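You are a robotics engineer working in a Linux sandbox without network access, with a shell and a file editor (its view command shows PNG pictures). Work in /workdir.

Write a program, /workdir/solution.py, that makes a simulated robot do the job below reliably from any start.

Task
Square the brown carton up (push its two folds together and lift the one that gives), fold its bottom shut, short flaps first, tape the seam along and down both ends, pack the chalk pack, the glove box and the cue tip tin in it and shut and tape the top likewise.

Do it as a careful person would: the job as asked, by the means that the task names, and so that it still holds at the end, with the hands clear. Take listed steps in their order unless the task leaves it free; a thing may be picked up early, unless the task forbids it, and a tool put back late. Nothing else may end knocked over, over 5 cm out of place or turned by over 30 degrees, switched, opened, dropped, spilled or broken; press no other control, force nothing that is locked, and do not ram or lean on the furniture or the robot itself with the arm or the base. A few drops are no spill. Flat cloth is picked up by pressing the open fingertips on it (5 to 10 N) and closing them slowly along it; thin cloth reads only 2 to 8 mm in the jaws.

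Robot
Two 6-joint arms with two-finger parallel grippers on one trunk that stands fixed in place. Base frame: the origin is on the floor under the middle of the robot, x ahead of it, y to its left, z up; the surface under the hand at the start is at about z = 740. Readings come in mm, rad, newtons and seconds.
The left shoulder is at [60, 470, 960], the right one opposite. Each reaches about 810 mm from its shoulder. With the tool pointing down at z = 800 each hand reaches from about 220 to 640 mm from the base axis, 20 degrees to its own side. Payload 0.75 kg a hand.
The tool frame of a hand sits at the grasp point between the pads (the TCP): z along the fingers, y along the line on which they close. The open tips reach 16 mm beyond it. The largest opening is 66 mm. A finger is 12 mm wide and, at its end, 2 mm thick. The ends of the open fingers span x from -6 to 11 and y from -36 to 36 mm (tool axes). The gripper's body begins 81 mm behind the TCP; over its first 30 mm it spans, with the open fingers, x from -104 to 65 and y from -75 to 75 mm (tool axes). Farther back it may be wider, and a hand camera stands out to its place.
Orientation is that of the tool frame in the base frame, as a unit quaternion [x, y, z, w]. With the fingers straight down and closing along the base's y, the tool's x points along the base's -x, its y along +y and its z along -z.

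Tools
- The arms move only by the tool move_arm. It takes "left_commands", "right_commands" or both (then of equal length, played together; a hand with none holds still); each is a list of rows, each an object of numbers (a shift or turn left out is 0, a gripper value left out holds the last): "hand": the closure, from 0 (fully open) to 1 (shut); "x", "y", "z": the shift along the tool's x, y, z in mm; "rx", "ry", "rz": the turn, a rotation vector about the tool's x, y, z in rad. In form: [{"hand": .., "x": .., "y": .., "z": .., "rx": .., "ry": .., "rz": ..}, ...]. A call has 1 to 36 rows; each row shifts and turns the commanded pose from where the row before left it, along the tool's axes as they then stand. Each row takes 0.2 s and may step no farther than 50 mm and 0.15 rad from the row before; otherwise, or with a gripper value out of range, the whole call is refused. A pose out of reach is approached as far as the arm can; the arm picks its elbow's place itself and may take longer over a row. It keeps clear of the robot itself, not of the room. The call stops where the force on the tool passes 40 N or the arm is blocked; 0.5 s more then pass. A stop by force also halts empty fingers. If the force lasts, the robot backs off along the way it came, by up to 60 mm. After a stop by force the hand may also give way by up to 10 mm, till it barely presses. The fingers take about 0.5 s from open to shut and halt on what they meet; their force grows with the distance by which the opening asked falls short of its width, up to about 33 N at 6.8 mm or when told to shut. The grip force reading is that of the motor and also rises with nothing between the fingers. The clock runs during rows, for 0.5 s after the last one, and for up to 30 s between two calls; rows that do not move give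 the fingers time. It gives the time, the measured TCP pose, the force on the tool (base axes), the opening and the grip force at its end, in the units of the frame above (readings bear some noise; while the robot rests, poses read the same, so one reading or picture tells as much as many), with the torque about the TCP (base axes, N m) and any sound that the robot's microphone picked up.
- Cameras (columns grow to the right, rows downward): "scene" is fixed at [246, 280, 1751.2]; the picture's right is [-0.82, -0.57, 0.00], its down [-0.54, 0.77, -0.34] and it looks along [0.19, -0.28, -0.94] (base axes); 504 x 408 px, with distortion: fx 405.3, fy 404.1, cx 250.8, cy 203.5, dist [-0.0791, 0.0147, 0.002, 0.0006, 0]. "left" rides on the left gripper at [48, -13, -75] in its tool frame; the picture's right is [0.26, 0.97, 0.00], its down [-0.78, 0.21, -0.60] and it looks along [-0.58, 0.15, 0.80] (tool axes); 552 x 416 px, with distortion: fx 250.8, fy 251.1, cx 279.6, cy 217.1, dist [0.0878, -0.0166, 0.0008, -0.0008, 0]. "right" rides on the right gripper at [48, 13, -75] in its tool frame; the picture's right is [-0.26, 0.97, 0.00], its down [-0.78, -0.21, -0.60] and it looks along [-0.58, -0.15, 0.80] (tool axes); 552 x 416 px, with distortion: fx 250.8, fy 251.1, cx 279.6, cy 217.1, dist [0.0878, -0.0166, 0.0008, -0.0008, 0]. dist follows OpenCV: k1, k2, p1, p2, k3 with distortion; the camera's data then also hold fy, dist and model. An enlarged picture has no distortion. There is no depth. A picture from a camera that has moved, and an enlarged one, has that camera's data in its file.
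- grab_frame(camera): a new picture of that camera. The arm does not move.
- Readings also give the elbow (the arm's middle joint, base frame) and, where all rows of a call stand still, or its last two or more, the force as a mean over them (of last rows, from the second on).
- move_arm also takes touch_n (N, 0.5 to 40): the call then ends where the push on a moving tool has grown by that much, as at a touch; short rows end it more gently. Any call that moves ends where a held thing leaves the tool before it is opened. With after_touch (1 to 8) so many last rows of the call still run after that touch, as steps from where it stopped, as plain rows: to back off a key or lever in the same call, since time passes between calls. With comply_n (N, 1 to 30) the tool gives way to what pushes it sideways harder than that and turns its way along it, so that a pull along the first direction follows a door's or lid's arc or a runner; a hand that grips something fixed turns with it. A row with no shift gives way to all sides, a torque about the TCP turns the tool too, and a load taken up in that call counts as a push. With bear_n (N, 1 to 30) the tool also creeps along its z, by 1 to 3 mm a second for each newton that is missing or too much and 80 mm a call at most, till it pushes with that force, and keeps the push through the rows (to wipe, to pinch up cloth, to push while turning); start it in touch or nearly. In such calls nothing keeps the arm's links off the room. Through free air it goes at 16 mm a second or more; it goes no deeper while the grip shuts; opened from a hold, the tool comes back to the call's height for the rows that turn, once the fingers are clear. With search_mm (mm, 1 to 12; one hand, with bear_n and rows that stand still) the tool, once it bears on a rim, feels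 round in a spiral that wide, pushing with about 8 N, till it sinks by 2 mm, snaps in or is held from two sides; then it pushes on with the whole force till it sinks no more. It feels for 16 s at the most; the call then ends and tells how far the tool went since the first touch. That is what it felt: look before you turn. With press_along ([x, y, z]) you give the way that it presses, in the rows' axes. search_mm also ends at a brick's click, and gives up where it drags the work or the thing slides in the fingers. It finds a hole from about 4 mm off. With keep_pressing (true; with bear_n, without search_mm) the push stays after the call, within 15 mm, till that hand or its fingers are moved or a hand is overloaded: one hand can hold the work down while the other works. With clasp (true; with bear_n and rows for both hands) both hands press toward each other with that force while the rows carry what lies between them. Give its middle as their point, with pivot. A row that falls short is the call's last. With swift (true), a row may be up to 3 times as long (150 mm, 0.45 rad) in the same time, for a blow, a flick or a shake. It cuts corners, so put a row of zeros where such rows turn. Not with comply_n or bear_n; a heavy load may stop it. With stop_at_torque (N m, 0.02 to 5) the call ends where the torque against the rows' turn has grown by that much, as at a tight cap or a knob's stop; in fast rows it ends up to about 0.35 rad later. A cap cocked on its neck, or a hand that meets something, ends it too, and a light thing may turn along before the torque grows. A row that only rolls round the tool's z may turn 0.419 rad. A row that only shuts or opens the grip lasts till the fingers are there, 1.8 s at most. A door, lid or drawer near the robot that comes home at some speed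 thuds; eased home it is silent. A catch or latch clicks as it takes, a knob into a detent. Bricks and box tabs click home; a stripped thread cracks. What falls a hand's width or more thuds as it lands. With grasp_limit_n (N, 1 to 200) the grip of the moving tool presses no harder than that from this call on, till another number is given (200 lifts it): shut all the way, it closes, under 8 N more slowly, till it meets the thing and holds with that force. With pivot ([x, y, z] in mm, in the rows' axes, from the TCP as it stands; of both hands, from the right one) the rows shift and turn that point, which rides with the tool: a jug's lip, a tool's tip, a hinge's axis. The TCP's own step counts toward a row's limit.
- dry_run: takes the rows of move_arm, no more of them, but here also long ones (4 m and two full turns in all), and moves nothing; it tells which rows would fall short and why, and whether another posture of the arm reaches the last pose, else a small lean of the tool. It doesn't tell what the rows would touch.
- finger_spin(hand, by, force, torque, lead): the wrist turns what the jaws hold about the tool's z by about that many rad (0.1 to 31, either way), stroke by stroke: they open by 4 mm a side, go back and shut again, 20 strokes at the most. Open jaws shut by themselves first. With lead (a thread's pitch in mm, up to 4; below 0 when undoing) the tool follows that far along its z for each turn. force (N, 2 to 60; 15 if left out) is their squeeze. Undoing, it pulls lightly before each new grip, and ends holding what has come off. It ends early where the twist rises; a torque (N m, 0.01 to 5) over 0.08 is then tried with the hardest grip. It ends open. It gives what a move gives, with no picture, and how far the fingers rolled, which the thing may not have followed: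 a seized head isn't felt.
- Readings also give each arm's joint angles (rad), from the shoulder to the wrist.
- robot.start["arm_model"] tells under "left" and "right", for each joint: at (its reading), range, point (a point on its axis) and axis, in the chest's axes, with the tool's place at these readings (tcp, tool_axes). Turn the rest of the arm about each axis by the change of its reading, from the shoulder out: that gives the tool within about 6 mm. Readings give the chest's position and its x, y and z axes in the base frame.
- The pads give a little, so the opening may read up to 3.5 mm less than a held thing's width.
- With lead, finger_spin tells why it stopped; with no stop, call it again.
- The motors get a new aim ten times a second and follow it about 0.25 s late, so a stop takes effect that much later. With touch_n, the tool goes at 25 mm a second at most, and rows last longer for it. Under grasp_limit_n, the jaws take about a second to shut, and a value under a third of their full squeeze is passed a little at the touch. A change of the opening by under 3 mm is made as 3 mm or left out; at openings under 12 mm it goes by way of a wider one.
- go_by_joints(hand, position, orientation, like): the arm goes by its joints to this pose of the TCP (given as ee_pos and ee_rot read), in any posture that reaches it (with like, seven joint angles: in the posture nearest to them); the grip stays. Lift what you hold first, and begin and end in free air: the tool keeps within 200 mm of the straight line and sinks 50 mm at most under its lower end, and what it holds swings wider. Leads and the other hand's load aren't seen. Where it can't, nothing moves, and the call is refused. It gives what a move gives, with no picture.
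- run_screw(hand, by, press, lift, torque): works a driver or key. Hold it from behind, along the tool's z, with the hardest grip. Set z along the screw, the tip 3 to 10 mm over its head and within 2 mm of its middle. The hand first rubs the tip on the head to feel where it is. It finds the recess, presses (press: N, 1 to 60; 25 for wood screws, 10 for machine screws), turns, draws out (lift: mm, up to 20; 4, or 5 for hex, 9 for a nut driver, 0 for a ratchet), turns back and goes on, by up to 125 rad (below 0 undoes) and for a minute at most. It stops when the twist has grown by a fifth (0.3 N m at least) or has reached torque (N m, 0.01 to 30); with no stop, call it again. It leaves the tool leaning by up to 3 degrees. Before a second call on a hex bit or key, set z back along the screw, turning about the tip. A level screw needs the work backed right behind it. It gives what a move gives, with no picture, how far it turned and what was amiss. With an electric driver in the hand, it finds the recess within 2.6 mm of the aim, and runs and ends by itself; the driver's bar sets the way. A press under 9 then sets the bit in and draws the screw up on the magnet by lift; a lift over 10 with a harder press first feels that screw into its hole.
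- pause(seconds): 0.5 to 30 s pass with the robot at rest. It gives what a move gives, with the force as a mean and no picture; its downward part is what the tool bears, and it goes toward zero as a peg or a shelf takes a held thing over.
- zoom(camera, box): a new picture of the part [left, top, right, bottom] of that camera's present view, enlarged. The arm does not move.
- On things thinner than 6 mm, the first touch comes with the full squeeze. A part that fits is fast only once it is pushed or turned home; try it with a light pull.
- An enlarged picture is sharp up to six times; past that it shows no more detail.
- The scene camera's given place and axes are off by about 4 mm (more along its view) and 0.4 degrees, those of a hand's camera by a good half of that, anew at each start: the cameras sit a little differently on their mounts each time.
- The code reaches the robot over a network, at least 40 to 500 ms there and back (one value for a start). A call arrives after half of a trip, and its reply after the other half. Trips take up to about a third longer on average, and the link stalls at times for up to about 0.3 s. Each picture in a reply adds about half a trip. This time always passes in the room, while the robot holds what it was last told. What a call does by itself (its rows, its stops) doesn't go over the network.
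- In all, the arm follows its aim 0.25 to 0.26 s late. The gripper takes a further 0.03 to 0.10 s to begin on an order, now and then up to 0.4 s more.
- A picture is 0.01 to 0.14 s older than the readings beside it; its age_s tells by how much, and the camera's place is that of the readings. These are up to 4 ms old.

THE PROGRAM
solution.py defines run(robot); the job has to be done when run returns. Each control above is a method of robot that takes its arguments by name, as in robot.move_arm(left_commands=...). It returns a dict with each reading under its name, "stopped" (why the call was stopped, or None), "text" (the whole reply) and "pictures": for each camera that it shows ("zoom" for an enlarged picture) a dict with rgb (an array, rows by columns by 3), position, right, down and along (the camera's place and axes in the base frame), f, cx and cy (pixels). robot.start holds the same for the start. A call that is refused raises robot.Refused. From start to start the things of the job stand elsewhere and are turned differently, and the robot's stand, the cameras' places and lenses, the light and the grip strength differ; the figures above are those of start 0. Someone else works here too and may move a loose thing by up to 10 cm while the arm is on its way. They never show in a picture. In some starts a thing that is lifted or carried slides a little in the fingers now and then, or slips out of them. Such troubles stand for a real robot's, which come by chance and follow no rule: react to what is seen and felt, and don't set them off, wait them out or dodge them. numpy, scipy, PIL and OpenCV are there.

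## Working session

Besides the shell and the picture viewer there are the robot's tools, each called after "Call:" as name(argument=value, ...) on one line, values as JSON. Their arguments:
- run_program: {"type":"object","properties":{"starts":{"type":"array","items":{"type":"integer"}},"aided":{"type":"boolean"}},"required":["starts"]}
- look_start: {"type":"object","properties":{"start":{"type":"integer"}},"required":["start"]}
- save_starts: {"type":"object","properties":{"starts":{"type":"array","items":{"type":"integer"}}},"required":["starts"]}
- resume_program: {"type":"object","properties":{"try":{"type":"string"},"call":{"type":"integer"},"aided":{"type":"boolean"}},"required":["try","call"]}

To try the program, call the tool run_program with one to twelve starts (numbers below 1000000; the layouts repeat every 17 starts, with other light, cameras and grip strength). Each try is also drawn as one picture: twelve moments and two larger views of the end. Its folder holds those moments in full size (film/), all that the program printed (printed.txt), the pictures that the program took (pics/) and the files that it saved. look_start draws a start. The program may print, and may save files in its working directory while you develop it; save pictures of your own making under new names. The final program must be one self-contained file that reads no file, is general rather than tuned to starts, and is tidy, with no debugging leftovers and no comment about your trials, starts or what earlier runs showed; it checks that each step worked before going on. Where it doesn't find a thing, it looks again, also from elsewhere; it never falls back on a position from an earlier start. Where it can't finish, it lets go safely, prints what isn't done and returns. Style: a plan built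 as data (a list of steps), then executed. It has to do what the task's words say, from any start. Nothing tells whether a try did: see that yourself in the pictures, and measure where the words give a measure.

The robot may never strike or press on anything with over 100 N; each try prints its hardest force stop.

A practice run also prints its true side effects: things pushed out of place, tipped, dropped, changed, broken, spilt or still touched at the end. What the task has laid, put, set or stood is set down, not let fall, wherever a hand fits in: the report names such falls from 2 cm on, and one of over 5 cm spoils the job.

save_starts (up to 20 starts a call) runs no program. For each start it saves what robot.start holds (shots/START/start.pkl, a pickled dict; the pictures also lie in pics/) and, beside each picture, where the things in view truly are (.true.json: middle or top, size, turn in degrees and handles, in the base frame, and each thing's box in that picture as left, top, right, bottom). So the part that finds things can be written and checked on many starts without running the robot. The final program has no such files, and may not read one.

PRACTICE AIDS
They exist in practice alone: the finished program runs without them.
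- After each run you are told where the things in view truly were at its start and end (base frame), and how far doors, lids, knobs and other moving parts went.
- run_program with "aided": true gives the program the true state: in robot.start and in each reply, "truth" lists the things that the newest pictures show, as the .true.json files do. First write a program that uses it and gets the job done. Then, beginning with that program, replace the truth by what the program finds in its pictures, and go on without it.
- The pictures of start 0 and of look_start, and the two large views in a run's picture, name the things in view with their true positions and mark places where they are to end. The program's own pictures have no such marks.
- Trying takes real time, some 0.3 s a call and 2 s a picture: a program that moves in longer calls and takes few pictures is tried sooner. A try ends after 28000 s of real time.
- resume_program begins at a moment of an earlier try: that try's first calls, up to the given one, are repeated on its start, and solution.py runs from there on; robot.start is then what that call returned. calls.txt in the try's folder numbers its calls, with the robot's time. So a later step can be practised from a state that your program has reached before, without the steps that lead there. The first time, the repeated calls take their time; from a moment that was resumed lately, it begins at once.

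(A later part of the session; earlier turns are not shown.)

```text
truly, at the end (base frame, mm): brown carton middle [407.0, -100.0, 792.0], turned 180.0 degrees; chalk pack middle [376.0, -37.0, 759.0], turned -90.0 degrees; brown carton inside top [407.0, -23.0, 748.0], turned 180.0 degrees; glove box middle [358.0, 341.0, 756.0], turned 113.0 degrees; cue tip tin middle [407.0, 219.0, 752.0], turned 9.0 degrees; brown carton back top flap middle [401.0, 69.0, 878.0], turned to -24.8 degrees (shut 90.0, open 0.0); brown carton front top flap middle [407.0, -117.0, 877.0], turned to -26.1 degrees (shut 90.0, open 0.0); brown carton right top flap middle [292.0, -23.0, 877.0], turned to 0.0 degrees (shut 90.0, open 0.0); brown carton back wall middle [401.0, 53.0, 792.0], turned to 92.6 degrees (shut 90.0, open 0.0); brown carton left top flap middle [516.0, -24.0, 877.0], turned to -0.0 degrees (shut 90.0, open 0.0); brown carton right wall middle [292.0, -23.0, 792.0], turned to 87.4 degrees (shut 90.0, open 0.0)
truly, parts that move: brown carton left bottom flap turns from 90 (shut) to 0 (open) degrees: 0 at the start, 0 to 150.4 on the way, 89.9 at the end; brown carton front bottom flap turns from 90 (shut) to 0 (open) degrees: 0 at the start, -1.9 to 90.3 on the way, 90.2 at the end; brown carton left wall turns from 90 (shut) to 0 (open) degrees: 2 at the start, 2 to 135 on the way, 87.4 at the end; brown carton back bottom flap turns from 90 (shut) to 0 (open) degrees: 0 at the start, -0.6 to 90.3 on the way, 90.1 at the end; brown carton back wall turns from 90 (shut) to 0 (open) degrees: 178 at the start, 45 to 178 on the way, 92.6 at the end; brown carton left top flap turns from 90 (shut) to 0 (open) degrees: 0 at the start, 0 to 0 on the way, -0 at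 the end; brown carton front top flap turns from 90 (shut) to 0 (open) degrees: 0 at the start, -49.6 to 5.4 on the way, -26.1 at the end; brown carton back top flap turns from 90 (shut) to 0 (open) degrees: 0 at the start, -47.4 to 4.3 on the way, -24.8 at the end
Setback while trying to pack the glove box: the glove box could not be taken
Setback while trying to pack the glove box: the glove box could not be taken
Setback while trying to pack the glove box: the glove box could not be taken
Setback while trying to pack the glove box: the glove box could not be taken
Not done: pack the glove box; pack the cue tip tin; fold the top's short flaps; fold the top's long flaps; tape the top; lay the tape gun down; check the top's tape

start 180: the program ran to its end; ended at 817 s after 466 calls; force stops 0; side effects: none; picture: runs/129_start180/film.png
truly, at the start (base frame, mm): brown carton middle [330.0, -53.0, 742.0], turned -79.0 degrees; chalk pack middle [542.0, 228.0, 753.0], turned -133.0 degrees; brown carton inside top [287.0, -62.0, 818.0], turned -79.0 degrees; glove box middle [420.0, 133.0, 756.0], turned 118.0 degrees; cue tip tin middle [294.0, 215.0, 752.0], turned -159.0 degrees; brown carton left wall middle [323.0, -18.0, 748.0], turned to 2.0 degrees (shut 90.0, open 0.0); brown carton back wall middle [360.0, -200.0, 751.0], turned to 178.0 degrees (shut 90.0, open 0.0); brown carton front top flap middle [417.0, -35.0, 742.0], turned to 0.0 degrees (shut 90.0, open 0.0); brown carton front bottom flap middle [243.0, -70.0, 742.0], turned to 0.0 degrees (shut 90.0, open 0.0); brown carton left top flap middle [407.0, -2.0, 748.0], turned to 0.0 degrees (shut 90.0, open 0.0); brown carton left bottom flap middle [240.0, -35.0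, 748.0], turned to 0.0 degrees (shut 90.0, open 0.0); brown carton back top flap middle [447.0, -182.0, 751.0], turned to 0.0 degrees (shut 90.0, open 0.0); brown carton back bottom flap middle [273.0, -217.0, 751.0], turned to 0.0 degrees (shut 90.0, open 0.0); red tape gun middle [450.0, -455.0, 769.0], turned 19.0 degrees
truly, at the end (base frame, mm): brown carton middle [369.0, -43.0, 792.0], turned 5.0 degrees; brown carton back top flap middle [385.0, -157.0, 843.0], turned to 90.2 degrees (shut 90.0, open 0.0); brown carton left top flap middle [305.0, -124.0, 839.0], turned to 90.0 degrees (shut 90.0, open 0.0); brown carton front top flap middle [372.0, -81.0, 843.0], turned to 90.3 degrees (shut 90.0, open 0.0); brown carton back wall middle [389.0, -195.0, 792.0], turned to 92.4 degrees (shut 90.0, open 0.0); brown carton right top flap middle [452.0, -114.0, 839.0], turned to 90.1 degrees (shut 90.0, open 0.0); brown carton left wall middle [267.0, -129.0, 792.0], turned to 87.6 degrees (shut 90.0, open 0.0); brown carton right wall middle [490.0, -109.0, 792.0], turned to 87.6 degrees (shut 90.0, open 0.0)
truly, parts that move: brown carton left wall turns from 90 (shut) to 0 (open) degrees: 2 at the start, 2 to 135 on the way, 87.6 at the end; brown carton back wall turns from 90 (shut) to 0 (open) degrees: 178 at the start, 45 to 178 on the way, 92.4 at the end; brown carton front top flap turns from 90 (shut) to 0 (open) degrees: 0 at the start, -49.1 to 90.3 on the way, 90.3 at the end; brown carton front bottom flap turns from 90 (shut) to 0 (open) degrees: 0 at the start, -2 to 90.3 on the way, 90 at the end; brown carton left top flap turns from 90 (shut) to 0 (open) degrees: 0 at the start, 0 to 150.8 on the way, 90 at the end; brown carton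 left bottom flap turns from 90 (shut) to 0 (open) degrees: 0 at the start, 0 to 150.3 on the way, 89.7 at the end; brown carton back top flap turns from 90 (shut) to 0 (open) degrees: 0 at the start, -46.8 to 90.3 on the way, 90.2 at the end; brown carton back bottom flap turns from 90 (shut) to 0 (open) degrees: 0 at the start, -1.5 to 90.3 on the way, 90 at the end
The carton is packed and taped.

start 181: the program ran to its end; ended at 889 s after 518 calls; force stops 0; side effects: none; picture: runs/129_start181/film.png
truly, at the start (base frame, mm): brown carton middle [427.0, -50.0, 742.0], turned -80.0 degrees; chalk pack middle [603.0, 145.0, 753.0], turned 176.0 degrees; brown carton inside top [383.0, -57.0, 818.0], turned -80.0 degrees; glove box middle [424.0, 163.0, 756.0], turned -155.0 degrees; cue tip tin middle [281.0, 214.0, 752.0], turned 167.0 degrees; brown carton back bottom flap middle [364.0, -212.0, 751.0], turned to 0.0 degrees (shut 90.0, open 0.0); brown carton front bottom flap middle [339.0, -64.0, 742.0], turned to 0.0 degrees (shut 90.0, open 0.0); brown carton left bottom flap middle [337.0, -29.0, 748.0], turned to 0.0 degrees (shut 90.0, open 0.0); brown carton back wall middle [452.0, -198.0, 751.0], turned to 178.0 degrees (shut 90.0, open 0.0); brown carton left wall middle [421.0, -15.0, 748.0], turned to 2.0 degrees (shut 90.0, open 0.0); brown carton back top flap middle [539.0, -183.0, 751.0], turned to 0.0 degrees (shut 90.0, open 0.0); brown carton front top flap middle [515.0, -35.0, 742.0], turned to 0.0 degrees (shut 90.0, open 0.0); brown carton left top flap middle [505.0, -1.0, 748.0], turned to 0.0 degrees (shut 90.0, open 0.0); red tape gun middle [449.0, -411.0, 769.0], turned -9.0 degrees
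truly, at the end (base frame, mm): brown carton middle [352.0, -36.0, 792.0], turned 5.0 degrees; brown carton back top flap middle [368.0, -150.0, 843.0], turned to 90.2 degrees (shut 90.0, open 0.0); brown carton left top flap middle [288.0, -117.0, 839.0], turned to 90.0 degrees (shut 90.0, open 0.0); brown carton front top flap middle [355.0, -74.0, 843.0], turned to 90.3 degrees (shut 90.0, open 0.0); brown carton back wall middle [371.0, -189.0, 792.0], turned to 92.6 degrees (shut 90.0, open 0.0); brown carton right top flap middle [435.0, -108.0, 839.0], turned to 90.3 degrees (shut 90.0, open 0.0); brown carton left wall middle [250.0, -122.0, 792.0], turned to 87.4 degrees (shut 90.0, open 0.0); brown carton right wall middle [473.0, -103.0, 792.0], turned to 87.4 degrees (shut 90.0, open 0.0)
truly, parts that move: brown carton back bottom flap turns from 90 (shut) to 0 (open) degrees: 0 at the start, 0 to 90.3 on the way, 90 at the end; brown carton front bottom flap turns from 90 (shut) to 0 (open) degrees: 0 at the start, -1.4 to 90.3 on the way, 90 at the end; brown carton left bottom flap turns from 90 (shut) to 0 (open) degrees: 0 at the start, 0 to 150.3 on the way, 89.7 at the end; brown carton back wall turns from 90 (shut) to 0 (open) degrees: 178 at the start, 45 to 178 on the way, 92.6 at the end; brown carton left wall turns from 90 (shut) to 0 (open) degrees: 2 at the start, 2 to 135 on the way, 87.4 at the end; brown carton back top flap turns from 90 (shut) to 0 (open) degrees: 0 at the start, -49.1 to 90.3 on the way, 90.2 at the end; brown carton front top flap turns from 90 (shut) to 0 (open) degrees: 0 at the start, -50.4 to 90.3 on the way, 90.3 at the end; brown carton left top flap turns from 90 (shut) to 0 (open) degrees: 0 at the start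, 0 to 150.8 on the way, 90 at the end
Setback while trying to clear the work area: a move was stopped: stopped in row 8 (left hand): the held thing left the tool; the commanded pose is now the measured one
The carton is packed and taped.

start 182: the program ran to its end; ended at 949 s after 458 calls; force stops 0; side effects: none; picture: runs/129_start182/film.png
truly, at the start (base frame, mm): brown carton middle [465.0, -129.0, 742.0], turned -101.0 degrees; chalk pack middle [553.0, 269.0, 753.0], turned -41.0 degrees; brown carton inside top [422.0, -120.0, 818.0], turned -101.0 degrees; glove box middle [413.0, 80.0, 756.0], turned -8.0 degrees; cue tip tin middle [390.0, 192.0, 752.0], turned -8.0 degrees; brown carton left bottom flap middle [389.0, -78.0, 748.0], turned to 0.0 degrees (shut 90.0, open 0.0); brown carton front bottom flap middle [378.0, -112.0, 742.0], turned to 0.0 degrees (shut 90.0, open 0.0); brown carton left wall middle [472.0, -95.0, 748.0], turned to 2.0 degrees (shut 90.0, open 0.0); brown carton back bottom flap middle [348.0, -259.0, 751.0], turned to 0.0 degrees (shut 90.0, open 0.0); brown carton right bottom flap middle [345.0, -294.0, 744.0], turned to -0.0 degrees (shut 90.0, open 0.0); brown carton back wall middle [436.0, -276.0, 751.0], turned to 178.0 degrees (shut 90.0, open 0.0); brown carton left top flap middle [555.0, -112.0, 748.0], turned to 0.0 degrees (shut 90.0, open 0.0); brown carton front top flap middle [552.0, -147.0, 742.0], turned to 0.0 degrees (shut 90.0, open 0.0); brown carton back top flap middle [523.0, -294.0, 751.0], turned to 0.0 degrees (shut 90.0, open 0.0)
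truly, at the end (base frame, mm): brown carton middle [360.0, -39.0, 792.0], turned 5.0 degrees; brown carton back top flap middle [375.0, -153.0, 843.0], turned to 90.1 degrees (shut 90.0, open 0.0); brown carton left top flap middle [295.0, -120.0, 839.0], turned to 90.0 degrees (shut 90.0, open 0.0); brown carton front top flap middle [363.0, -77.0, 843.0], turned to 90.3 degrees (shut 90.0, open 0.0); brown carton right top flap middle [443.0, -111.0, 839.0], turned to 90.2 degrees (shut 90.0, open 0.0); brown carton back wall middle [378.0, -191.0, 792.0], turned to 92.5 degrees (shut 90.0, open 0.0); brown carton left wall middle [258.0, -124.0, 792.0], turned to 87.5 degrees (shut 90.0, open 0.0); brown carton right wall middle [480.0, -106.0, 792.0], turned to 87.5 degrees (shut 90.0, open 0.0)
truly, parts that move: brown carton left bottom flap turns from 90 (shut) to 0 (open) degrees: 0 at the start, 0 to 150 on the way, 89.7 at the end; brown carton front bottom flap turns from 90 (shut) to 0 (open) degrees: 0 at the start, -1.7 to 90.3 on the way, 90 at the end; brown carton left wall turns from 90 (shut) to 0 (open) degrees: 2 at the start, 2 to 135 on the way, 87.5 at the end; brown carton back bottom flap turns from 90 (shut) to 0 (open) degrees: 0 at the start, -0.3 to 90.3 on the way, 90 at the end; brown carton right bottom flap turns from 90 (shut) to 0 (open) degrees: -0 at the start, -0 to 150.5 on the way, 89.7 at the end; brown carton back wall turns from 90 (shut) to 0 (open) degrees: 178 at the start, 45 to 178 on the way, 92.5 at the end; brown carton left top flap turns from 90 (shut) to 0 (open) degrees: 0 at the start, 0 to 151 on the way, 90 at the end; brown carton front top flap turns from 90 (shut) to 0 (open) degrees: 0 at the start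, -46.4 to 90.3 on the way, 90.3 at the end
The carton is packed and taped.

start 183: the program ran to its end; ended at 981 s after 475 calls; force stops 0; side effects: none; picture: runs/129_start183/film.png
truly, at the start (base frame, mm): brown carton middle [455.0, -55.0, 742.0], turned -90.0 degrees; chalk pack middle [620.0, 269.0, 753.0], turned -163.0 degrees; brown carton inside top [410.0, -55.0, 818.0], turned -90.0 degrees; glove box middle [552.0, 107.0, 756.0], turned 0.0 degrees; cue tip tin middle [470.0, 214.0, 752.0], turned 68.0 degrees; brown carton back bottom flap middle [366.0, -205.0, 751.0], turned to 0.0 degrees (shut 90.0, open 0.0); brown carton front bottom flap middle [366.0, -55.0, 742.0], turned to 0.0 degrees (shut 90.0, open 0.0); brown carton right bottom flap middle [370.0, -240.0, 744.0], turned to -0.0 degrees (shut 90.0, open 0.0); brown carton left bottom flap middle [370.0, -20.0, 748.0], turned to 0.0 degrees (shut 90.0, open 0.0); brown carton back wall middle [455.0, -205.0, 751.0], turned to 178.0 degrees (shut 90.0, open 0.0); brown carton right wall middle [455.0, -240.0, 744.0], turned to 2.0 degrees (shut 90.0, open 0.0); brown carton left wall middle [455.0, -20.0, 748.0], turned to 2.0 degrees (shut 90.0, open 0.0); brown carton back top flap middle [544.0, -205.0, 751.0], turned to 0.0 degrees (shut 90.0, open 0.0); brown carton right top flap middle [540.0, -240.0, 744.0], turned to -0.0 degrees (shut 90.0, open 0.0); brown carton front top flap middle [544.0, -55.0, 742.0], turned to 0.0 degrees (shut 90.0, open 0.0); brown carton left top flap middle [540.0, -20.0, 748.0], turned to 0.0 degrees (shut 90.0, open 0.0)
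truly, at the end (base frame, mm): brown carton middle [390.0, -191.0, 792.0], turned -173.0 degrees; brown carton front top flap middle [385.0, -153.0, 843.0], turned to 90.3 degrees (shut 90.0, open 0.0); brown carton right top flap middle [304.0, -122.0, 839.0], turned to 90.1 degrees (shut 90.0, open 0.0); brown carton back top flap middle [370.0, -77.0, 843.0], turned to 90.3 degrees (shut 90.0, open 0.0); brown carton left top flap middle [451.0, -107.0, 839.0], turned to 90.3 degrees (shut 90.0, open 0.0); brown carton right wall middle [266.0, -128.0, 792.0], turned to 87.6 degrees (shut 90.0, open 0.0); brown carton back wall middle [365.0, -39.0, 792.0], turned to 92.4 degrees (shut 90.0, open 0.0); brown carton front bottom flap middle [385.0, -153.0, 742.0], turned to 90.0 degrees (shut 90.0, open 0.0); brown carton left wall middle [489.0, -101.0, 792.0], turned to 87.6 degrees (shut 90.0, open 0.0)
truly, parts that move: brown carton back bottom flap turns from 90 (shut) to 0 (open) degrees: 0 at the start, 0 to 90.3 on the way, 90 at the end; brown carton front bottom flap turns from 90 (shut) to 0 (open) degrees: 0 at the start, -1.3 to 90.3 on the way, 90 at the end; brown carton right bottom flap turns from 90 (shut) to 0 (open) degrees: -0 at the start, -0 to 150.5 on the way, 89.7 at the end; brown carton left bottom flap turns from 90 (shut) to 0 (open) degrees: 0 at the start, 0 to 150.1 on the way, 89.7 at the end; brown carton back wall turns from 90 (shut) to 0 (open) degrees: 178 at the start, 45 to 178 on the way, 92.4 at the end; brown carton right wall turns from 90 (shut) to 0 (open) degrees: 2 at the start, 2 to 135 on the way, 87.6 at the end; brown carton left wall turns from 90 (shut) to 0 (open) degrees: 2 at the start, 2 to 135 on the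 way, 87.6 at the end; brown carton back top flap turns from 90 (shut) to 0 (open) degrees: 0 at the start, -45.3 to 90.4 on the way, 90.3 at the end
The carton is packed and taped.

start 184: the program ran to its end; ended at 891 s after 469 calls; force stops 0; side effects: none; picture: runs/129_start184/film.png
truly, at the start (base frame, mm): brown carton middle [351.0, -79.0, 742.0], turned -67.0 degrees; chalk pack middle [354.0, 232.0, 753.0], turned -168.0 degrees; brown carton inside top [310.0, -96.0, 818.0], turned -67.0 degrees; glove box middle [481.0, 130.0, 756.0], turned 114.0 degrees; cue tip tin middle [527.0, -5.0, 752.0], turned 6.0 degrees; brown carton left top flap middle [416.0, -14.0, 748.0], turned to 0.0 degrees (shut 90.0, open 0.0); brown carton left bottom flap middle [260.0, -79.0, 748.0], turned to 0.0 degrees (shut 90.0, open 0.0); brown carton left wall middle [338.0, -47.0, 748.0], turned to 2.0 degrees (shut 90.0, open 0.0); brown carton front bottom flap middle [269.0, -113.0, 742.0], turned to 0.0 degrees (shut 90.0, open 0.0); brown carton front top flap middle [434.0, -45.0, 742.0], turned to 0.0 degrees (shut 90.0, open 0.0); brown carton back bottom flap middle [327.0, -252.0, 751.0], turned to 0.0 degrees (shut 90.0, open 0.0); brown carton back wall middle [409.0, -218.0, 751.0], turned to 178.0 degrees (shut 90.0, open 0.0); brown carton right bottom flap middle [344.0, -283.0, 744.0], turned to -0.0 degrees (shut 90.0, open 0.0); brown carton right wall middle [423.0, -250.0, 744.0], turned to 2.0 degrees (shut 90.0, open 0.0); brown carton back top flap middle [491.0, -184.0, 751.0], turned to 0.0 degrees (shut 90.0, open 0.0); brown carton right top flap middle [501.0, -218.0, 744.0], turned to -0.0 degrees (shut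 90.0, open 0.0)
truly, at the end (base frame, mm): brown carton middle [372.0, -35.0, 792.0], turned 7.0 degrees; brown carton back top flap middle [390.0, -149.0, 843.0], turned to 90.2 degrees (shut 90.0, open 0.0); brown carton left top flap middle [310.0, -119.0, 839.0], turned to 90.0 degrees (shut 90.0, open 0.0); brown carton front top flap middle [376.0, -73.0, 843.0], turned to 90.3 degrees (shut 90.0, open 0.0); brown carton back wall middle [395.0, -187.0, 792.0], turned to 91.8 degrees (shut 90.0, open 0.0); brown carton right top flap middle [456.0, -103.0, 839.0], turned to 90.3 degrees (shut 90.0, open 0.0); brown carton left wall middle [272.0, -125.0, 792.0], turned to 88.2 degrees (shut 90.0, open 0.0); brown carton back bottom flap middle [390.0, -149.0, 742.0], turned to 90.0 degrees (shut 90.0, open 0.0); brown carton right wall middle [494.0, -98.0, 792.0], turned to 88.2 degrees (shut 90.0, open 0.0)
truly, parts that move: brown carton left top flap turns from 90 (shut) to 0 (open) degrees: 0 at the start, 0 to 150.5 on the way, 90 at the end; brown carton left bottom flap turns from 90 (shut) to 0 (open) degrees: 0 at the start, 0 to 149.5 on the way, 89.7 at the end; brown carton left wall turns from 90 (shut) to 0 (open) degrees: 2 at the start, 2 to 135 on the way, 88.2 at the end; brown carton front bottom flap turns from 90 (shut) to 0 (open) degrees: 0 at the start, -1.8 to 90.3 on the way, 90 at the end; brown carton front top flap turns from 90 (shut) to 0 (open) degrees: 0 at the start, -51.3 to 90.3 on the way, 90.3 at the end; brown carton back bottom flap turns from 90 (shut) to 0 (open) degrees: 0 at the start, -2.2 to 90.3 on the way, 90 at the end; brown carton back wall turns from 90 (shut) to 0 (open) degrees: 178 at the start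, 45 to 178 on the way, 91.8 at the end; brown carton right bottom flap turns from 90 (shut) to 0 (open) degrees: -0 at the start, -0 to 149.7 on the way, 89.7 at the end
The carton is packed and taped.

start 185: the program ran to its end; ended at 916 s after 494 calls; force stops 0; side effects: none; picture: runs/129_start185/film.png
truly, at the start (base frame, mm): brown carton middle [455.0, -55.0, 742.0], turned -90.0 degrees; chalk pack middle [643.0, 159.0, 753.0], turned -134.0 degrees; brown carton inside top [410.0, -55.0, 818.0], turned -90.0 degrees; glove box middle [472.0, 116.0, 756.0], turned -47.0 degrees; cue tip tin middle [387.0, 232.0, 752.0], turned -81.0 degrees; brown carton back bottom flap middle [366.0, -205.0, 751.0], turned to 0.0 degrees (shut 90.0, open 0.0); brown carton back wall middle [455.0, -205.0, 751.0], turned to 178.0 degrees (shut 90.0, open 0.0); brown carton right bottom flap middle [370.0, -240.0, 744.0], turned to -0.0 degrees (shut 90.0, open 0.0); brown carton right wall middle [455.0, -240.0, 744.0], turned to 2.0 degrees (shut 90.0, open 0.0); brown carton front bottom flap middle [366.0, -55.0, 742.0], turned to 0.0 degrees (shut 90.0, open 0.0); brown carton left bottom flap middle [370.0, -20.0, 748.0], turned to 0.0 degrees (shut 90.0, open 0.0); brown carton back top flap middle [544.0, -205.0, 751.0], turned to 0.0 degrees (shut 90.0, open 0.0); brown carton left wall middle [455.0, -20.0, 748.0], turned to 2.0 degrees (shut 90.0, open 0.0); brown carton right top flap middle [540.0, -240.0, 744.0], turned to -0.0 degrees (shut 90.0, open 0.0); brown carton front top flap middle [544.0, -55.0, 742.0], turned to 0.0 degrees (shut 90.0, open 0.0); brown carton left top flap middle [540.0, -20.0, 748.0], turned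 to 0.0 degrees (shut 90.0, open 0.0)
truly, at the end (base frame, mm): brown carton middle [367.0, -32.0, 792.0], turned 5.0 degrees; brown carton back top flap middle [383.0, -146.0, 843.0], turned to 90.3 degrees (shut 90.0, open 0.0); brown carton left top flap middle [303.0, -112.0, 839.0], turned to 90.1 degrees (shut 90.0, open 0.0); brown carton front top flap middle [371.0, -70.0, 843.0], turned to 90.3 degrees (shut 90.0, open 0.0); brown carton back wall middle [386.0, -184.0, 792.0], turned to 92.5 degrees (shut 90.0, open 0.0); brown carton right top flap middle [451.0, -103.0, 839.0], turned to 90.1 degrees (shut 90.0, open 0.0); brown carton left wall middle [266.0, -117.0, 792.0], turned to 87.5 degrees (shut 90.0, open 0.0); brown carton back bottom flap middle [383.0, -146.0, 742.0], turned to 90.0 degrees (shut 90.0, open 0.0); brown carton right wall middle [488.0, -99.0, 792.0], turned to 87.5 degrees (shut 90.0, open 0.0)
truly, parts that move: brown carton back bottom flap turns from 90 (shut) to 0 (open) degrees: 0 at the start, 0 to 90.3 on the way, 90 at the end; brown carton back wall turns from 90 (shut) to 0 (open) degrees: 178 at the start, 45 to 178 on the way, 92.5 at the end; brown carton right bottom flap turns from 90 (shut) to 0 (open) degrees: -0 at the start, -0 to 150.2 on the way, 89.7 at the end; brown carton right wall turns from 90 (shut) to 0 (open) degrees: 2 at the start, 2 to 135 on the way, 87.5 at the end; brown carton front bottom flap turns from 90 (shut) to 0 (open) degrees: 0 at the start, -1.7 to 90.3 on the way, 90 at the end; brown carton left bottom flap turns from 90 (shut) to 0 (open) degrees: 0 at the start, 0 to 149.8 on the way, 89.7 at the end; brown carton back top flap turns from 90 (shut) to 0 (open) degrees: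 0 at the start, -45.9 to 90.3 on the way, 90.3 at the end; brown carton left wall turns from 90 (shut) to 0 (open) degrees: 2 at the start, 2 to 135 on the way, 87.5 at the end
The carton is packed and taped.

start 186: the program ran to its end; ended at 1012 s after 507 calls; force stops 0; side effects: none; picture: runs/129_start186/film.png
truly, at the start (base frame, mm): brown carton middle [413.0, -84.0, 742.0], turned -66.0 degrees; chalk pack middle [685.0, 148.0, 753.0], turned 124.0 degrees; brown carton inside top [372.0, -102.0, 818.0], turned -66.0 degrees; glove box middle [522.0, 268.0, 756.0], turned -144.0 degrees; cue tip tin middle [439.0, 147.0, 752.0], turned 125.0 degrees; brown carton front bottom flap middle [331.0, -120.0, 742.0], turned to 0.0 degrees (shut 90.0, open 0.0); brown carton left bottom flap middle [321.0, -86.0, 748.0], turned to 0.0 degrees (shut 90.0, open 0.0); brown carton back bottom flap middle [391.0, -257.0, 751.0], turned to 0.0 degrees (shut 90.0, open 0.0); brown carton left wall middle [399.0, -52.0, 748.0], turned to 2.0 degrees (shut 90.0, open 0.0); brown carton back wall middle [473.0, -221.0, 751.0], turned to 178.0 degrees (shut 90.0, open 0.0); brown carton right bottom flap middle [409.0, -288.0, 744.0], turned to -0.0 degrees (shut 90.0, open 0.0); brown carton right wall middle [487.0, -254.0, 744.0], turned to 2.0 degrees (shut 90.0, open 0.0); brown carton front top flap middle [494.0, -48.0, 742.0], turned to 0.0 degrees (shut 90.0, open 0.0); brown carton left top flap middle [476.0, -18.0, 748.0], turned to 0.0 degrees (shut 90.0, open 0.0); brown carton back top flap middle [554.0, -186.0, 751.0], turned to 0.0 degrees (shut 90.0, open 0.0); brown carton right top flap middle [564.0, -220.0,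 744.0], turned to -0.0 degrees (shut 90.0, open 0.0)
truly, at the end (base frame, mm): brown carton middle [356.0, -36.0, 792.0], turned 6.0 degrees; brown carton back top flap middle [375.0, -150.0, 843.0], turned to 90.2 degrees (shut 90.0, open 0.0); brown carton left top flap middle [294.0, -118.0, 839.0], turned to 90.0 degrees (shut 90.0, open 0.0); brown carton front top flap middle [360.0, -74.0, 843.0], turned to 90.3 degrees (shut 90.0, open 0.0); brown carton back wall middle [379.0, -188.0, 792.0], turned to 92.6 degrees (shut 90.0, open 0.0); brown carton right top flap middle [441.0, -106.0, 839.0], turned to 90.1 degrees (shut 90.0, open 0.0); brown carton left wall middle [256.0, -124.0, 792.0], turned to 87.4 degrees (shut 90.0, open 0.0); brown carton back bottom flap middle [375.0, -150.0, 742.0], turned to 90.0 degrees (shut 90.0, open 0.0); brown carton right wall middle [479.0, -101.0, 792.0], turned to 87.4 degrees (shut 90.0, open 0.0)
truly, parts that move: brown carton front bottom flap turns from 90 (shut) to 0 (open) degrees: 0 at the start, -3.1 to 90.3 on the way, 90 at the end; brown carton left bottom flap turns from 90 (shut) to 0 (open) degrees: 0 at the start, 0 to 150.4 on the way, 89.7 at the end; brown carton back bottom flap turns from 90 (shut) to 0 (open) degrees: 0 at the start, -1.5 to 90.3 on the way, 90 at the end; brown carton left wall turns from 90 (shut) to 0 (open) degrees: 2 at the start, 2 to 135 on the way, 87.4 at the end; brown carton back wall turns from 90 (shut) to 0 (open) degrees: 178 at the start, 45 to 178 on the way, 92.6 at the end; brown carton right bottom flap turns from 90 (shut) to 0 (open) degrees: -0 at the start, -0 to 150.4 on the way, 89.7 at the end; brown carton right wall turns from 90 (shut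) to 0 (open) degrees: 2 at the start, 2 to 135 on the way, 87.4 at the end; brown carton front top flap turns from 90 (shut) to 0 (open) degrees: 0 at the start, -51.2 to 90.3 on the way, 90.3 at the end
Setback while trying to clear the work area: a move was stopped: stopped in row 7 (left hand): the held thing left the tool; the commanded pose is now the measured one
The carton is packed and taped.

start 187: the program ran to its end; ended at 840 s after 478 calls; force stops 0; side effects: none; picture: runs/129_start187/film.png
truly, at the start (base frame, mm): brown carton middle [453.0, -30.0, 742.0], turned -91.0 degrees; chalk pack middle [568.0, 331.0, 753.0], turned 122.0 degrees; brown carton inside top [408.0, -29.0, 818.0], turned -91.0 degrees; glove box middle [475.0, 191.0, 756.0], turned 31.0 degrees; cue tip tin middle [331.0, 147.0, 752.0], turned -173.0 degrees; brown carton front bottom flap middle [364.0, -28.0, 742.0], turned to 0.0 degrees (shut 90.0, open 0.0); brown carton left bottom flap middle [369.0, 7.0, 748.0], turned to 0.0 degrees (shut 90.0, open 0.0); brown carton back bottom flap middle [361.0, -178.0, 751.0], turned to 0.0 degrees (shut 90.0, open 0.0); brown carton left wall middle [454.0, 5.0, 748.0], turned to 2.0 degrees (shut 90.0, open 0.0); brown carton back wall middle [450.0, -180.0, 751.0], turned to 178.0 degrees (shut 90.0, open 0.0); brown carton left top flap middle [539.0, 3.0, 748.0], turned to 0.0 degrees (shut 90.0, open 0.0); brown carton front top flap middle [542.0, -32.0, 742.0], turned to 0.0 degrees (shut 90.0, open 0.0); brown carton back top flap middle [539.0, -182.0, 751.0], turned to 0.0 degrees (shut 90.0, open 0.0)
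truly, at the end (base frame, mm): brown carton middle [367.0, -34.0, 792.0], turned 4.0 degrees; brown carton back top flap middle [382.0, -149.0, 843.0], turned to 90.3 degrees (shut 90.0, open 0.0); brown carton left top flap middle [303.0, -114.0, 839.0], turned to 90.0 degrees (shut 90.0, open 0.0); brown carton front top flap middle [370.0, -72.0, 843.0], turned to 90.3 degrees (shut 90.0, open 0.0); brown carton back wall middle [385.0, -187.0, 792.0], turned to 92.6 degrees (shut 90.0, open 0.0); brown carton right top flap middle [450.0, -106.0, 839.0], turned to 90.1 degrees (shut 90.0, open 0.0); brown carton left wall middle [265.0, -119.0, 792.0], turned to 87.4 degrees (shut 90.0, open 0.0); brown carton right wall middle [488.0, -102.0, 792.0], turned to 87.4 degrees (shut 90.0, open 0.0)
truly, parts that move: brown carton front bottom flap turns from 90 (shut) to 0 (open) degrees: 0 at the start, -1.8 to 90.3 on the way, 90 at the end; brown carton left bottom flap turns from 90 (shut) to 0 (open) degrees: 0 at the start, 0 to 149.6 on the way, 89.7 at the end; brown carton back bottom flap turns from 90 (shut) to 0 (open) degrees: 0 at the start, 0 to 90.3 on the way, 90 at the end; brown carton left wall turns from 90 (shut) to 0 (open) degrees: 2 at the start, 2 to 135 on the way, 87.4 at the end; brown carton back wall turns from 90 (shut) to 0 (open) degrees: 178 at the start, 45 to 178 on the way, 92.6 at the end; brown carton left top flap turns from 90 (shut) to 0 (open) degrees: 0 at the start, 0 to 150.4 on the way, 90 at the end; brown carton front top flap turns from 90 (shut) to 0 (open) degrees: 0 at the start, -50.8 to 90.3 on the way, 90.3 at the end; brown carton back top flap turns from 90 (shut) to 0 (open) degrees: 0 at the start, -49.8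 to 90.3 on the way, 90.3 at the end
The carton is packed and taped.
```

```bash
cd /workdir && cat src/p5_items.py src/p8_pack.py
```

```text
# ---------------------------------------------------------------- loose things

ITEMS = (TIN, GLOVE, CHALK)
PACKING_POSE = np.array([400.0, -20, 0])
PACKING_TILT = 28
FLOOR = 2 * BOARD

Grasp = namedtuple("Grasp", "aim way tilt along rise")


def closure_for(opening):
    return max(0.0, 1 - opening / 66)


def body_of(name, pose):
    """A plain box round a loose thing."""
    size = KINDS[name].size
    return on_table(Boxes.of(drum((0, 0, 12), 25.5, 24, 4) if name == TIN else block((0, 0, size[2] / 2), size)), pose)


def grasp_on(name, pose, way, tilt, along, rise=0):
    """A grasp across a thing, the fingertips leaning along it in the direction `way`, the camera below."""
    ahead, size = heading(way), KINDS[name].size
    p = np.array([pose[0], pose[1], TABLE + max(size[2] - 6, 23) + rise]) + ahead * along
    return Grasp(Aim(p, frame(leaning(ahead, tilt), -ahead), grip=closure_for(size[1] + 16)), way, tilt, along, rise)


def backed(aim, distance):
    return aim.but(-aim.R[:, 2] * distance)


def neighbours(job, name):
    return [body_of(other, job.things[other]) for other in ITEMS if other != name and other not in job.packed]


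def gap_to(shapes, name, pose):
    """How far a thing lying there would keep from the shapes."""
    corners = body_of(name, pose).corners().reshape(-1, 3)
    outline = np.vstack([(corners + np.roll(corners, k, 0)) / 2 for k in (0, 2, 4)])
    return min((shape.distance(outline) for shape in shapes), default=np.inf)


def grasp_room(job, name, aim, carton):
    """How freely the left hand gets to a grasp and away: the least of joint margin and clearance."""
    arm = job.arms["left"]
    ease = arm.ease([backed(aim, 100), aim, aim.but(Z * 40), backed(aim.but(Z * 40), 70)])
    if ease < 0:
        return ease
    points = aim.p + HAND_POINTS @ aim.R.T
    sweep = np.vstack([points, points + Z * 40] + [points - aim.R[:, 2] * d for d in (15, 50, 100)])
    return min([ease, *rooms_left(sweep[4:], TABLE, max(630, aim.p[0] + 50)), carton.distance(sweep) - 6]
               + [other.distance(sweep) for other in neighbours(job, name)])


def ways_along(name, pose):
    return range(0, 360, 15) if name == TIN else (pose[2], pose[2] + 180)


def packing_grasp(job, name, pose, carton, room=3):
    """The grasp by which a thing lying there can go straight into the carton, or None."""
    grasps = [grasp_on(name, pose, way, PACKING_TILT, 0 if name == TIN else 16) for way in ways_along(name, pose)]
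    rooms = [min(grasp_room(job, name, g.aim, carton), 12) - abs(wrap(g.way + 50)) / 100 for g in grasps]
    return grasps[int(np.argmax(rooms))] if max(rooms) > room else None


def shifting_grasp(job, name, pose, carton):
    """The plainest grasp that reaches a thing, or None."""
    reach = -(KINDS[name].size[0] / 2 - 26)
    grasps = [grasp_on(name, pose, way, tilt, along, rise) for way in ways_along(name, pose)
              for tilt in (0, 10, 20, 30, 40, 50) for along in {0, reach} for rise in (0, 7)]
    grasps.sort(key=lambda g: abs(g.tilt - 20) / 2 - g.along / 2 + abs(wrap(g.way + 40)) / 20 + 3 * g.rise)
    for least in (5, 1):
        for grasp in grasps:
            if grasp_room(job, name, grasp.aim, carton) > least:
                return grasp
    return None


def holds(job, hand, width):
    return width - 7 < job.arms[hand].opening < width + 4


def sighted(job, name, hand, target):
    """Corrects a thing's pose, where it can, by a look from a hand that hovers near it; False if it is no longer there."""
    pose, views = job.things[name], job.views_past_carton(target, 60 + KINDS[name].size[0] / 2, hand)
    seen = find_thing(views, [name], job.things)
    if seen is None:
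        return not has_moved(views, name, pose)
    if norm(seen.pose[:2] - pose[:2]) > 15 or abs(wrap(seen.pose[2] - pose[2], KINDS[name].period or 1)) > 8:
        return False
    job.things[name] = seen.pose
    return True


def close_in(job, name, grasp, wary):
    """Nears a grasp in stages, with a look at each; gives it as corrected, or None if the thing is no longer there."""
    job.travel(left=backed(grasp.aim, 100))
    yaw = job.things[name][2]
    if not sighted(job, name, "left", grasp.aim.p):
        return None
    pose = job.things[name]
    grasp = grasp_on(name, pose, grasp.way + wrap(pose[2] - yaw, 180), *grasp[2:])
    job.move(20, 1, left=backed(grasp.aim, 45))
    if wary and has_moved(job.views_past_carton(grasp.aim.p, 150, "left"), name, pose):
        return None
    job.move((15, 8), 1, left=[backed(grasp.aim, 30), grasp.aim])
    return grasp


def pick_up(job, name, choose):
    """Takes a thing with the left hand; gives the grasp, or None if there is none."""
    arm, width = job.arms["left"], KINDS[name].size[1]
    for attempt in range(5):
        grasp = choose(job, name, job.things[name], job.carton.shape())
        if grasp is None:
            return None
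        grasp = close_in(job, name, grasp, wary=attempt < 3)
        if grasp:
            job.grip("left", 1, grasp_limit_n=25)
        if grasp and holds(job, "left", width):
            arm.weight = 0.6
            arm.carried = (body_of(name, job.things[name]).corners().reshape(-1, 3) - grasp.aim.p) @ grasp.aim.R
            job.held["left"], job.grasp = name, grasp
            lifted = grasp.aim.but(Z * 40, grip=1)
            job.move((10, 20), left=[lifted, backed(lifted, 70)])
            if holds(job, "left", width):
                return grasp
        release(job, "left", 66)
        job.withdraw()
        job.locate([name])
    raise Setback(f"the {name} could not be taken")


def release(job, hand, opening):
    arm = job.arms[hand]
    job.held.pop(hand, None)
    arm.weight, arm.carried = 0.0, np.zeros((0, 3))
    job.grip(hand, closure_for(opening))


def in_the_way(job, name, pose):
    """Whether a thing lies where the carton is to be squared, turned and packed."""
    corners = body_of(name, pose).corners().reshape(-1, 3)
    near_fold = job.carton.stance == LYING and any(abs(a) < 110 and b < 175 for a, b in map(job.carton.local, corners))
    return near_fold or ((corners[:, 0] < 600) & (corners[:, 1] < 165)).any()


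def open_carton():
    return Carton(UPRIGHT, PACKING_POSE, flaps=(-35, 0, -35, 0)).shape()


def lies_ready(job, name, pose, room=3):
    return not in_the_way(job, name, pose) and packing_grasp(job, name, pose, open_carton(), room) is not None


def free_spot(job, name, grasp):
    """The nearest handy place for a thing held so, and the aim that sets it down there."""
    carton = job.carton.shape()
    spots = [np.array([x, y, way], float) for x in range(340, 531, 30) for y in range(220, 431, 30) for way in (-60, -30, 0, -90)]
    spots.sort(key=lambda s: norm(s[:2] - job.things[name][:2]) + abs(wrap(s[2] - grasp.way)))
    for gap, room in ((45, 10), (25, 8), (25, 4)):
        for spot in spots:
            if gap_to(neighbours(job, name) + [carton], name, spot) > gap and lies_ready(job, name, spot, room):
                aim = grasp_on(name, spot, spot[2], *grasp[2:]).aim.but(grip=1)
                if grasp_room(job, name, aim, carton) > 3:
                    return spot, aim
    raise Setback(f"there is no room to put the {name} aside")


def set_down(job):
    """Sets what the left hand holds down at a handy place."""
    name = job.held.get("left")
    if name is None:
        return
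    if not holds(job, "left", KINDS[name].size[1]):
        return release(job, "left", 66)
    spot, aim = free_spot(job, name, job.grasp)
    job.travel(left=backed(aim.but(Z * 40), 70))
    job.move((20, 10, 4), 1, left=[aim.but(Z * 40), aim.but(Z * 10), aim.but(-Z * 3)])
    release(job, "left", KINDS[name].size[1] + 16)
    job.things[name] = spot
    job.move((10, 25), left=[backed(aim.but(grip=None), 35), backed(aim.but(grip=None), 100)])


def path_room(job, hand, path, shapes):
    """How freely a shut hand runs a path: the least of its joint margin and its clearance from the shapes."""
    sweep = np.vstack([aim.tcp + HAND_POINTS[6:] @ aim.R.T for aim in path])
    return min([job.arms[hand].ease(path), 8] + [shape.distance(sweep) for shape in shapes])


def drawing_path(job, hand, start, end, force, shapes):
    """The shut fingertips' way down onto a thing's top and along the table with it, or None."""
    def tips(t, up, tilt, roll, press=0.0):
        p = start + (end - start) * t
        outwards = unit((p - shoulder(hand)) * [1, 1, 0])
        return Aim(p + Z * up, frame(leaning(outwards, tilt * (1 - 0.6 * t)), outwards) @ turn(Z * roll),
                   (unit(end - start) * 0.5 * (t > 0) - Z) * press, 1, np.array([-6, 0, 16.0]))

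    paths = [[backed(tips(0, 50, tilt, roll), 90), tips(0, 30, tilt, roll), tips(0, 0, tilt, roll)]
             + [tips(t, 0, tilt, roll, force) for t in (0, 0.1, 0.5, 1)] + [tips(1, 80, tilt, roll)]
             for tilt in range(20, 53, 4) for roll in (16, -16)]
    path = max(paths, key=lambda path: path_room(job, hand, path, shapes))
    return path if path_room(job, hand, path, shapes) > 0 else None


def draw(job, hand, name, path):
    """Runs a drawing path, unless the thing is no longer there."""
    hover, over, *rest = path
    job.travel(**{hand: hover})
    job.move(20, 1, **{hand: over})
    moved = has_moved(job.views_past_carton(over.p, 60 + KINDS[name].size[0] / 2, hand), name, job.things[name])
    job.move((8, 8, 8, 8, 8, 15), **{hand: hover if moved else rest})


def shift_thing(job, name):
    """Brings a thing to a handy place or, if it lies too far off to be grasped, nearer; False if it is out of reach."""
    if pick_up(job, name, shifting_grasp):
        set_down(job)
        return True
    pose, size = job.things[name], np.array(KINDS[name].size, float)
    middle, axes, inner = np.array([pose[0], pose[1], TABLE + size[2]]), turn(Z * pose[2]), (size / 2 - 18) * [1, 1, 0]
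    homewards = (shoulder("left") - middle) * [1, 1, 0]
    start = middle + axes @ np.clip(homewards @ axes, -inner, inner)
    path = drawing_path(job, "left", start, start + unit(homewards) * 90, 5, neighbours(job, name) + [job.carton.shape()])
    if path:
        draw(job, "left", name, path)
    return bool(path)


def make_ready(job, names):
    """Moves things until each of those named lies out of the way and handy to be packed."""
    loose = [name for name in ITEMS if name not in job.packed]
    for _ in range(9):
        job.locate(loose)
        awkward = [name for name in names if not lies_ready(job, name, job.things[name])]
        if not awkward:
            return
        awkward.sort(key=lambda name: (shifting_grasp(job, name, job.things[name], job.carton.shape()) is None,
                                       norm(job.things[name][:2] - shoulder("left")[:2])))
        if not any(shift_thing(job, name) for name in awkward):
            raise Setback("out of reach: " + ", ".join(awkward))
    raise Setback("the things do not come to lie handy")


# ---------------------------------------------------------------- packing

def stowing(c, grasp, along, rise, roll=0):
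    """The aim that holds a thing across the carton, that far along it and that high over its floor."""
    left = c.axes[1]
    return Aim(c.point(along, -36, grasp.aim.p[2] + FLOOR + rise + 25 * sin(roll)),
               turn(-left * roll) @ frame(leaning(-left, grasp.tilt), left))


def backstop(c, gap, push=0.0):
    """The shut right fingers at the near wall, which keep the carton from sliding."""
    ahead = c.axes[0]
    return Aim(c.point(-LENGTH / 2 - BOARD - gap, -19, c.crease - 16), frame(leaning(ahead, 45), -ahead), ahead * push, 1,
               np.array([-6, 0, 16.0]))


def seen_inside(job, names):
    """Which of the things show on the carton's floor from above."""
    c, found = job.carton, set()
    for along, across in ((-15, 60), (-60, 30), (30, 60)):
        job.travel(left=gaze("left", c.point(along, across, c.crease + 190), c.point(0, 0, TABLE)))
        view = job.view("left")
        for name in names:
            kind = KINDS[name]
            spots = view.blobs(kind.colour, TABLE + FLOOR + kind.size[2], 0.25 * kind.size[1] ** 2)
            if any((np.abs(c.local(p)) < [LENGTH / 2 - 8, WIDTH / 2 - 8]).all() for p in spots):
                found.add(name)
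        if found == set(names):
            break
    return found


def pack(job, name, entry, place, roll):
    """Lowers a thing in at one spot along the carton, slides it to its place, nudging others aside, and sets it down."""
    swing(job, PACKING_POSE, 25)
    job.carton = facing(job.carton, X)
    if name in job.offered and seen_inside(job, [name]):
        job.packed.append(name)
        return
    make_ready(job, [name])
    grasp = pick_up(job, name, packing_grasp)
    if grasp is None:
        raise Setback(f"the {name} cannot be grasped where it lies")
    job.offered.add(name)
    c = job.approach_carton(lambda c: {"left": stowing(c, grasp, 0, 190)})
    if place < entry:
        job.travel(right=backed(backstop(c, 20), 50))
        job.move((20, 6), right=[backstop(c, 20), backstop(c, 1)])
    if not holds(job, "left", KINDS[name].size[1]):
        raise Setback(f"the {name} has slipped out of the hand")
    try:
        job.move((20, 10, 8), left=[stowing(c, grasp, 0, 65), stowing(c, grasp, entry, 40, roll), stowing(c, grasp, entry, 5, roll)])
        if job.arms["left"].error()[2] > 14:
            raise Setback(f"the {name} does not get down to the floor")
        if place < entry:
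            job.move(5, left=stowing(c, grasp, place, 5).but(push=-c.axes[0] * 2), right=backstop(c, 1, 1.5))
        job.move(3, 1, left=stowing(c, grasp, place, -3, roll))
        release(job, "left", KINDS[name].size[1] + 8)
    finally:
        job.move((8, 12, 25), left=[stowing(c, grasp, place, 40, roll), stowing(c, grasp, 0, 70), stowing(c, grasp, 0, 190)])
    if place < entry:
        job.move(20, right=[backstop(c, 20), backed(backstop(c, 20), 50)])
    missing = set(job.packed + [name]) - seen_inside(job, job.packed + [name])
    if missing:
        raise Setback("not to be seen in the carton: " + ", ".join(missing))
    job.packed.append(name)
```

```bash
cd /workdir && ls runs/129_start179/pics | grep png | awk -F_ '$1>345' | tr '\n' ' '; echo; sed -n 325,400p runs/129_start179/calls.txt | tr '\n' ';'
```

```text
350_left.png 352_zoom.png 353_left.png 354_right.png 356_zoom.png 357_left.png 359_zoom.png 360_left.png 365_zoom.png 366_left.png 368_zoom.png 369_left.png 373_zoom.png 374_left.png 376_zoom.png 377_left.png 382_zoom.png 383_left.png 385_zoom.png 386_left.png 390_zoom.png 391_left.png 393_zoom.png 394_left.png 398_zoom.png 399_left.png 401_zoom.png 402_left.png 403_right.png 406_zoom.png 407_left.png 409_zoom.png 410_left.png 414_zoom.png 415_left.png 417_zoom.png 418_left.png 422_zoom.png 423_left.png 425_zoom.png 426_left.png 431_zoom.png 432_left.png 434_zoom.png 435_left.png 439_zoom.png 440_left.png 442_zoom.png 443_left.png 447_zoom.png 448_left.png 451_zoom.png 452_left.png 453_right.png 455_zoom.png 456_left.png 458_zoom.png 459_left.png 463_zoom.png 464_left.png 466_zoom.png 467_left.png 471_zoom.png 472_left.png 474_zoom.png 475_left.png 480_zoom.png 481_left.png 483_zoom.png 484_left.png 488_zoom.png 489_left.png 491_zoom.png 492_left.png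 496_zoom.png 497_left.png 499_zoom.png 500_left.png 501_right.png 504_zoom.png 505_left.png 507_zoom.png 508_left.png 512_zoom.png 513_left.png 515_zoom.png 516_left.png 520_zoom.png 521_left.png 523_zoom.png 524_left.png 528_zoom.png 529_left.png 532_zoom.png 533_left.png 537_zoom.png 538_left.png 540_zoom.png 541_left.png 545_zoom.png 546_left.png 548_zoom.png 549_right.png 551_zoom.png 552_right.png 554_zoom.png 555_right.png 557_zoom.png 558_right.png 567_zoom.png 568_right.png 
325 604.0 s grab_frame;326 606.0 s move_arm;327 609.2 s move_arm;328 612.6 s move_arm;329 612.8 s zoom;330 613.1 s grab_frame;331 617.3 s move_arm;332 617.5 s zoom;333 617.9 s grab_frame;334 620.6 s move_arm;335 623.9 s move_arm;336 627.2 s move_arm;337 627.4 s zoom;338 627.8 s grab_frame;339 631.9 s move_arm;340 632.1 s zoom;341 632.5 s grab_frame;342 634.8 s move_arm;343 638.0 s move_arm;344 641.3 s move_arm;345 641.5 s zoom;346 641.9 s grab_frame;347 646.0 s move_arm;348 646.2 s zoom;349 646.6 s grab_frame;350 649.4 s move_arm;351 652.6 s move_arm;352 655.9 s move_arm;353 656.1 s zoom;354 656.5 s grab_frame;355 658.6 s move_arm;356 658.9 s zoom;357 659.2 s grab_frame;358 659.6 s grab_frame;359 662.0 s move_arm;360 662.3 s zoom;361 662.6 s grab_frame;362 666.7 s move_arm;363 667.0 s zoom;364 667.3 s grab_frame;365 670.0 s move_arm;366 673.2 s move_arm;367 676.5 s move_arm;368 676.8 s zoom;369 677.1 s grab_frame;370 681.2 s move_arm;371 681.4 s zoom;372 681.8 s grab_frame;373 683.9 s move_arm;374 687.0 s move_arm;375 690.4 s move_arm;376 690.7 s zoom;377 691.0 s grab_frame;378 695.2 s move_arm;379 695.4 s zoom;380 695.7 s grab_frame;381 698.0 s move_arm;382 701.2 s move_arm;383 704.6 s move_arm;384 704.8 s zoom;385 705.2 s grab_frame;386 709.3 s move_arm;387 709.6 s zoom;388 709.9 s grab_frame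;389 712.3 s move_arm;390 715.4 s move_arm;391 718.8 s move_arm;392 719.0 s zoom;393 719.3 s grab_frame;394 723.4 s move_arm;395 723.7 s zoom;396 724.0 s grab_frame;397 725.9 s move_arm;398 729.1 s move_arm;399 732.4 s move_arm;400 732.6 s zoom;
```

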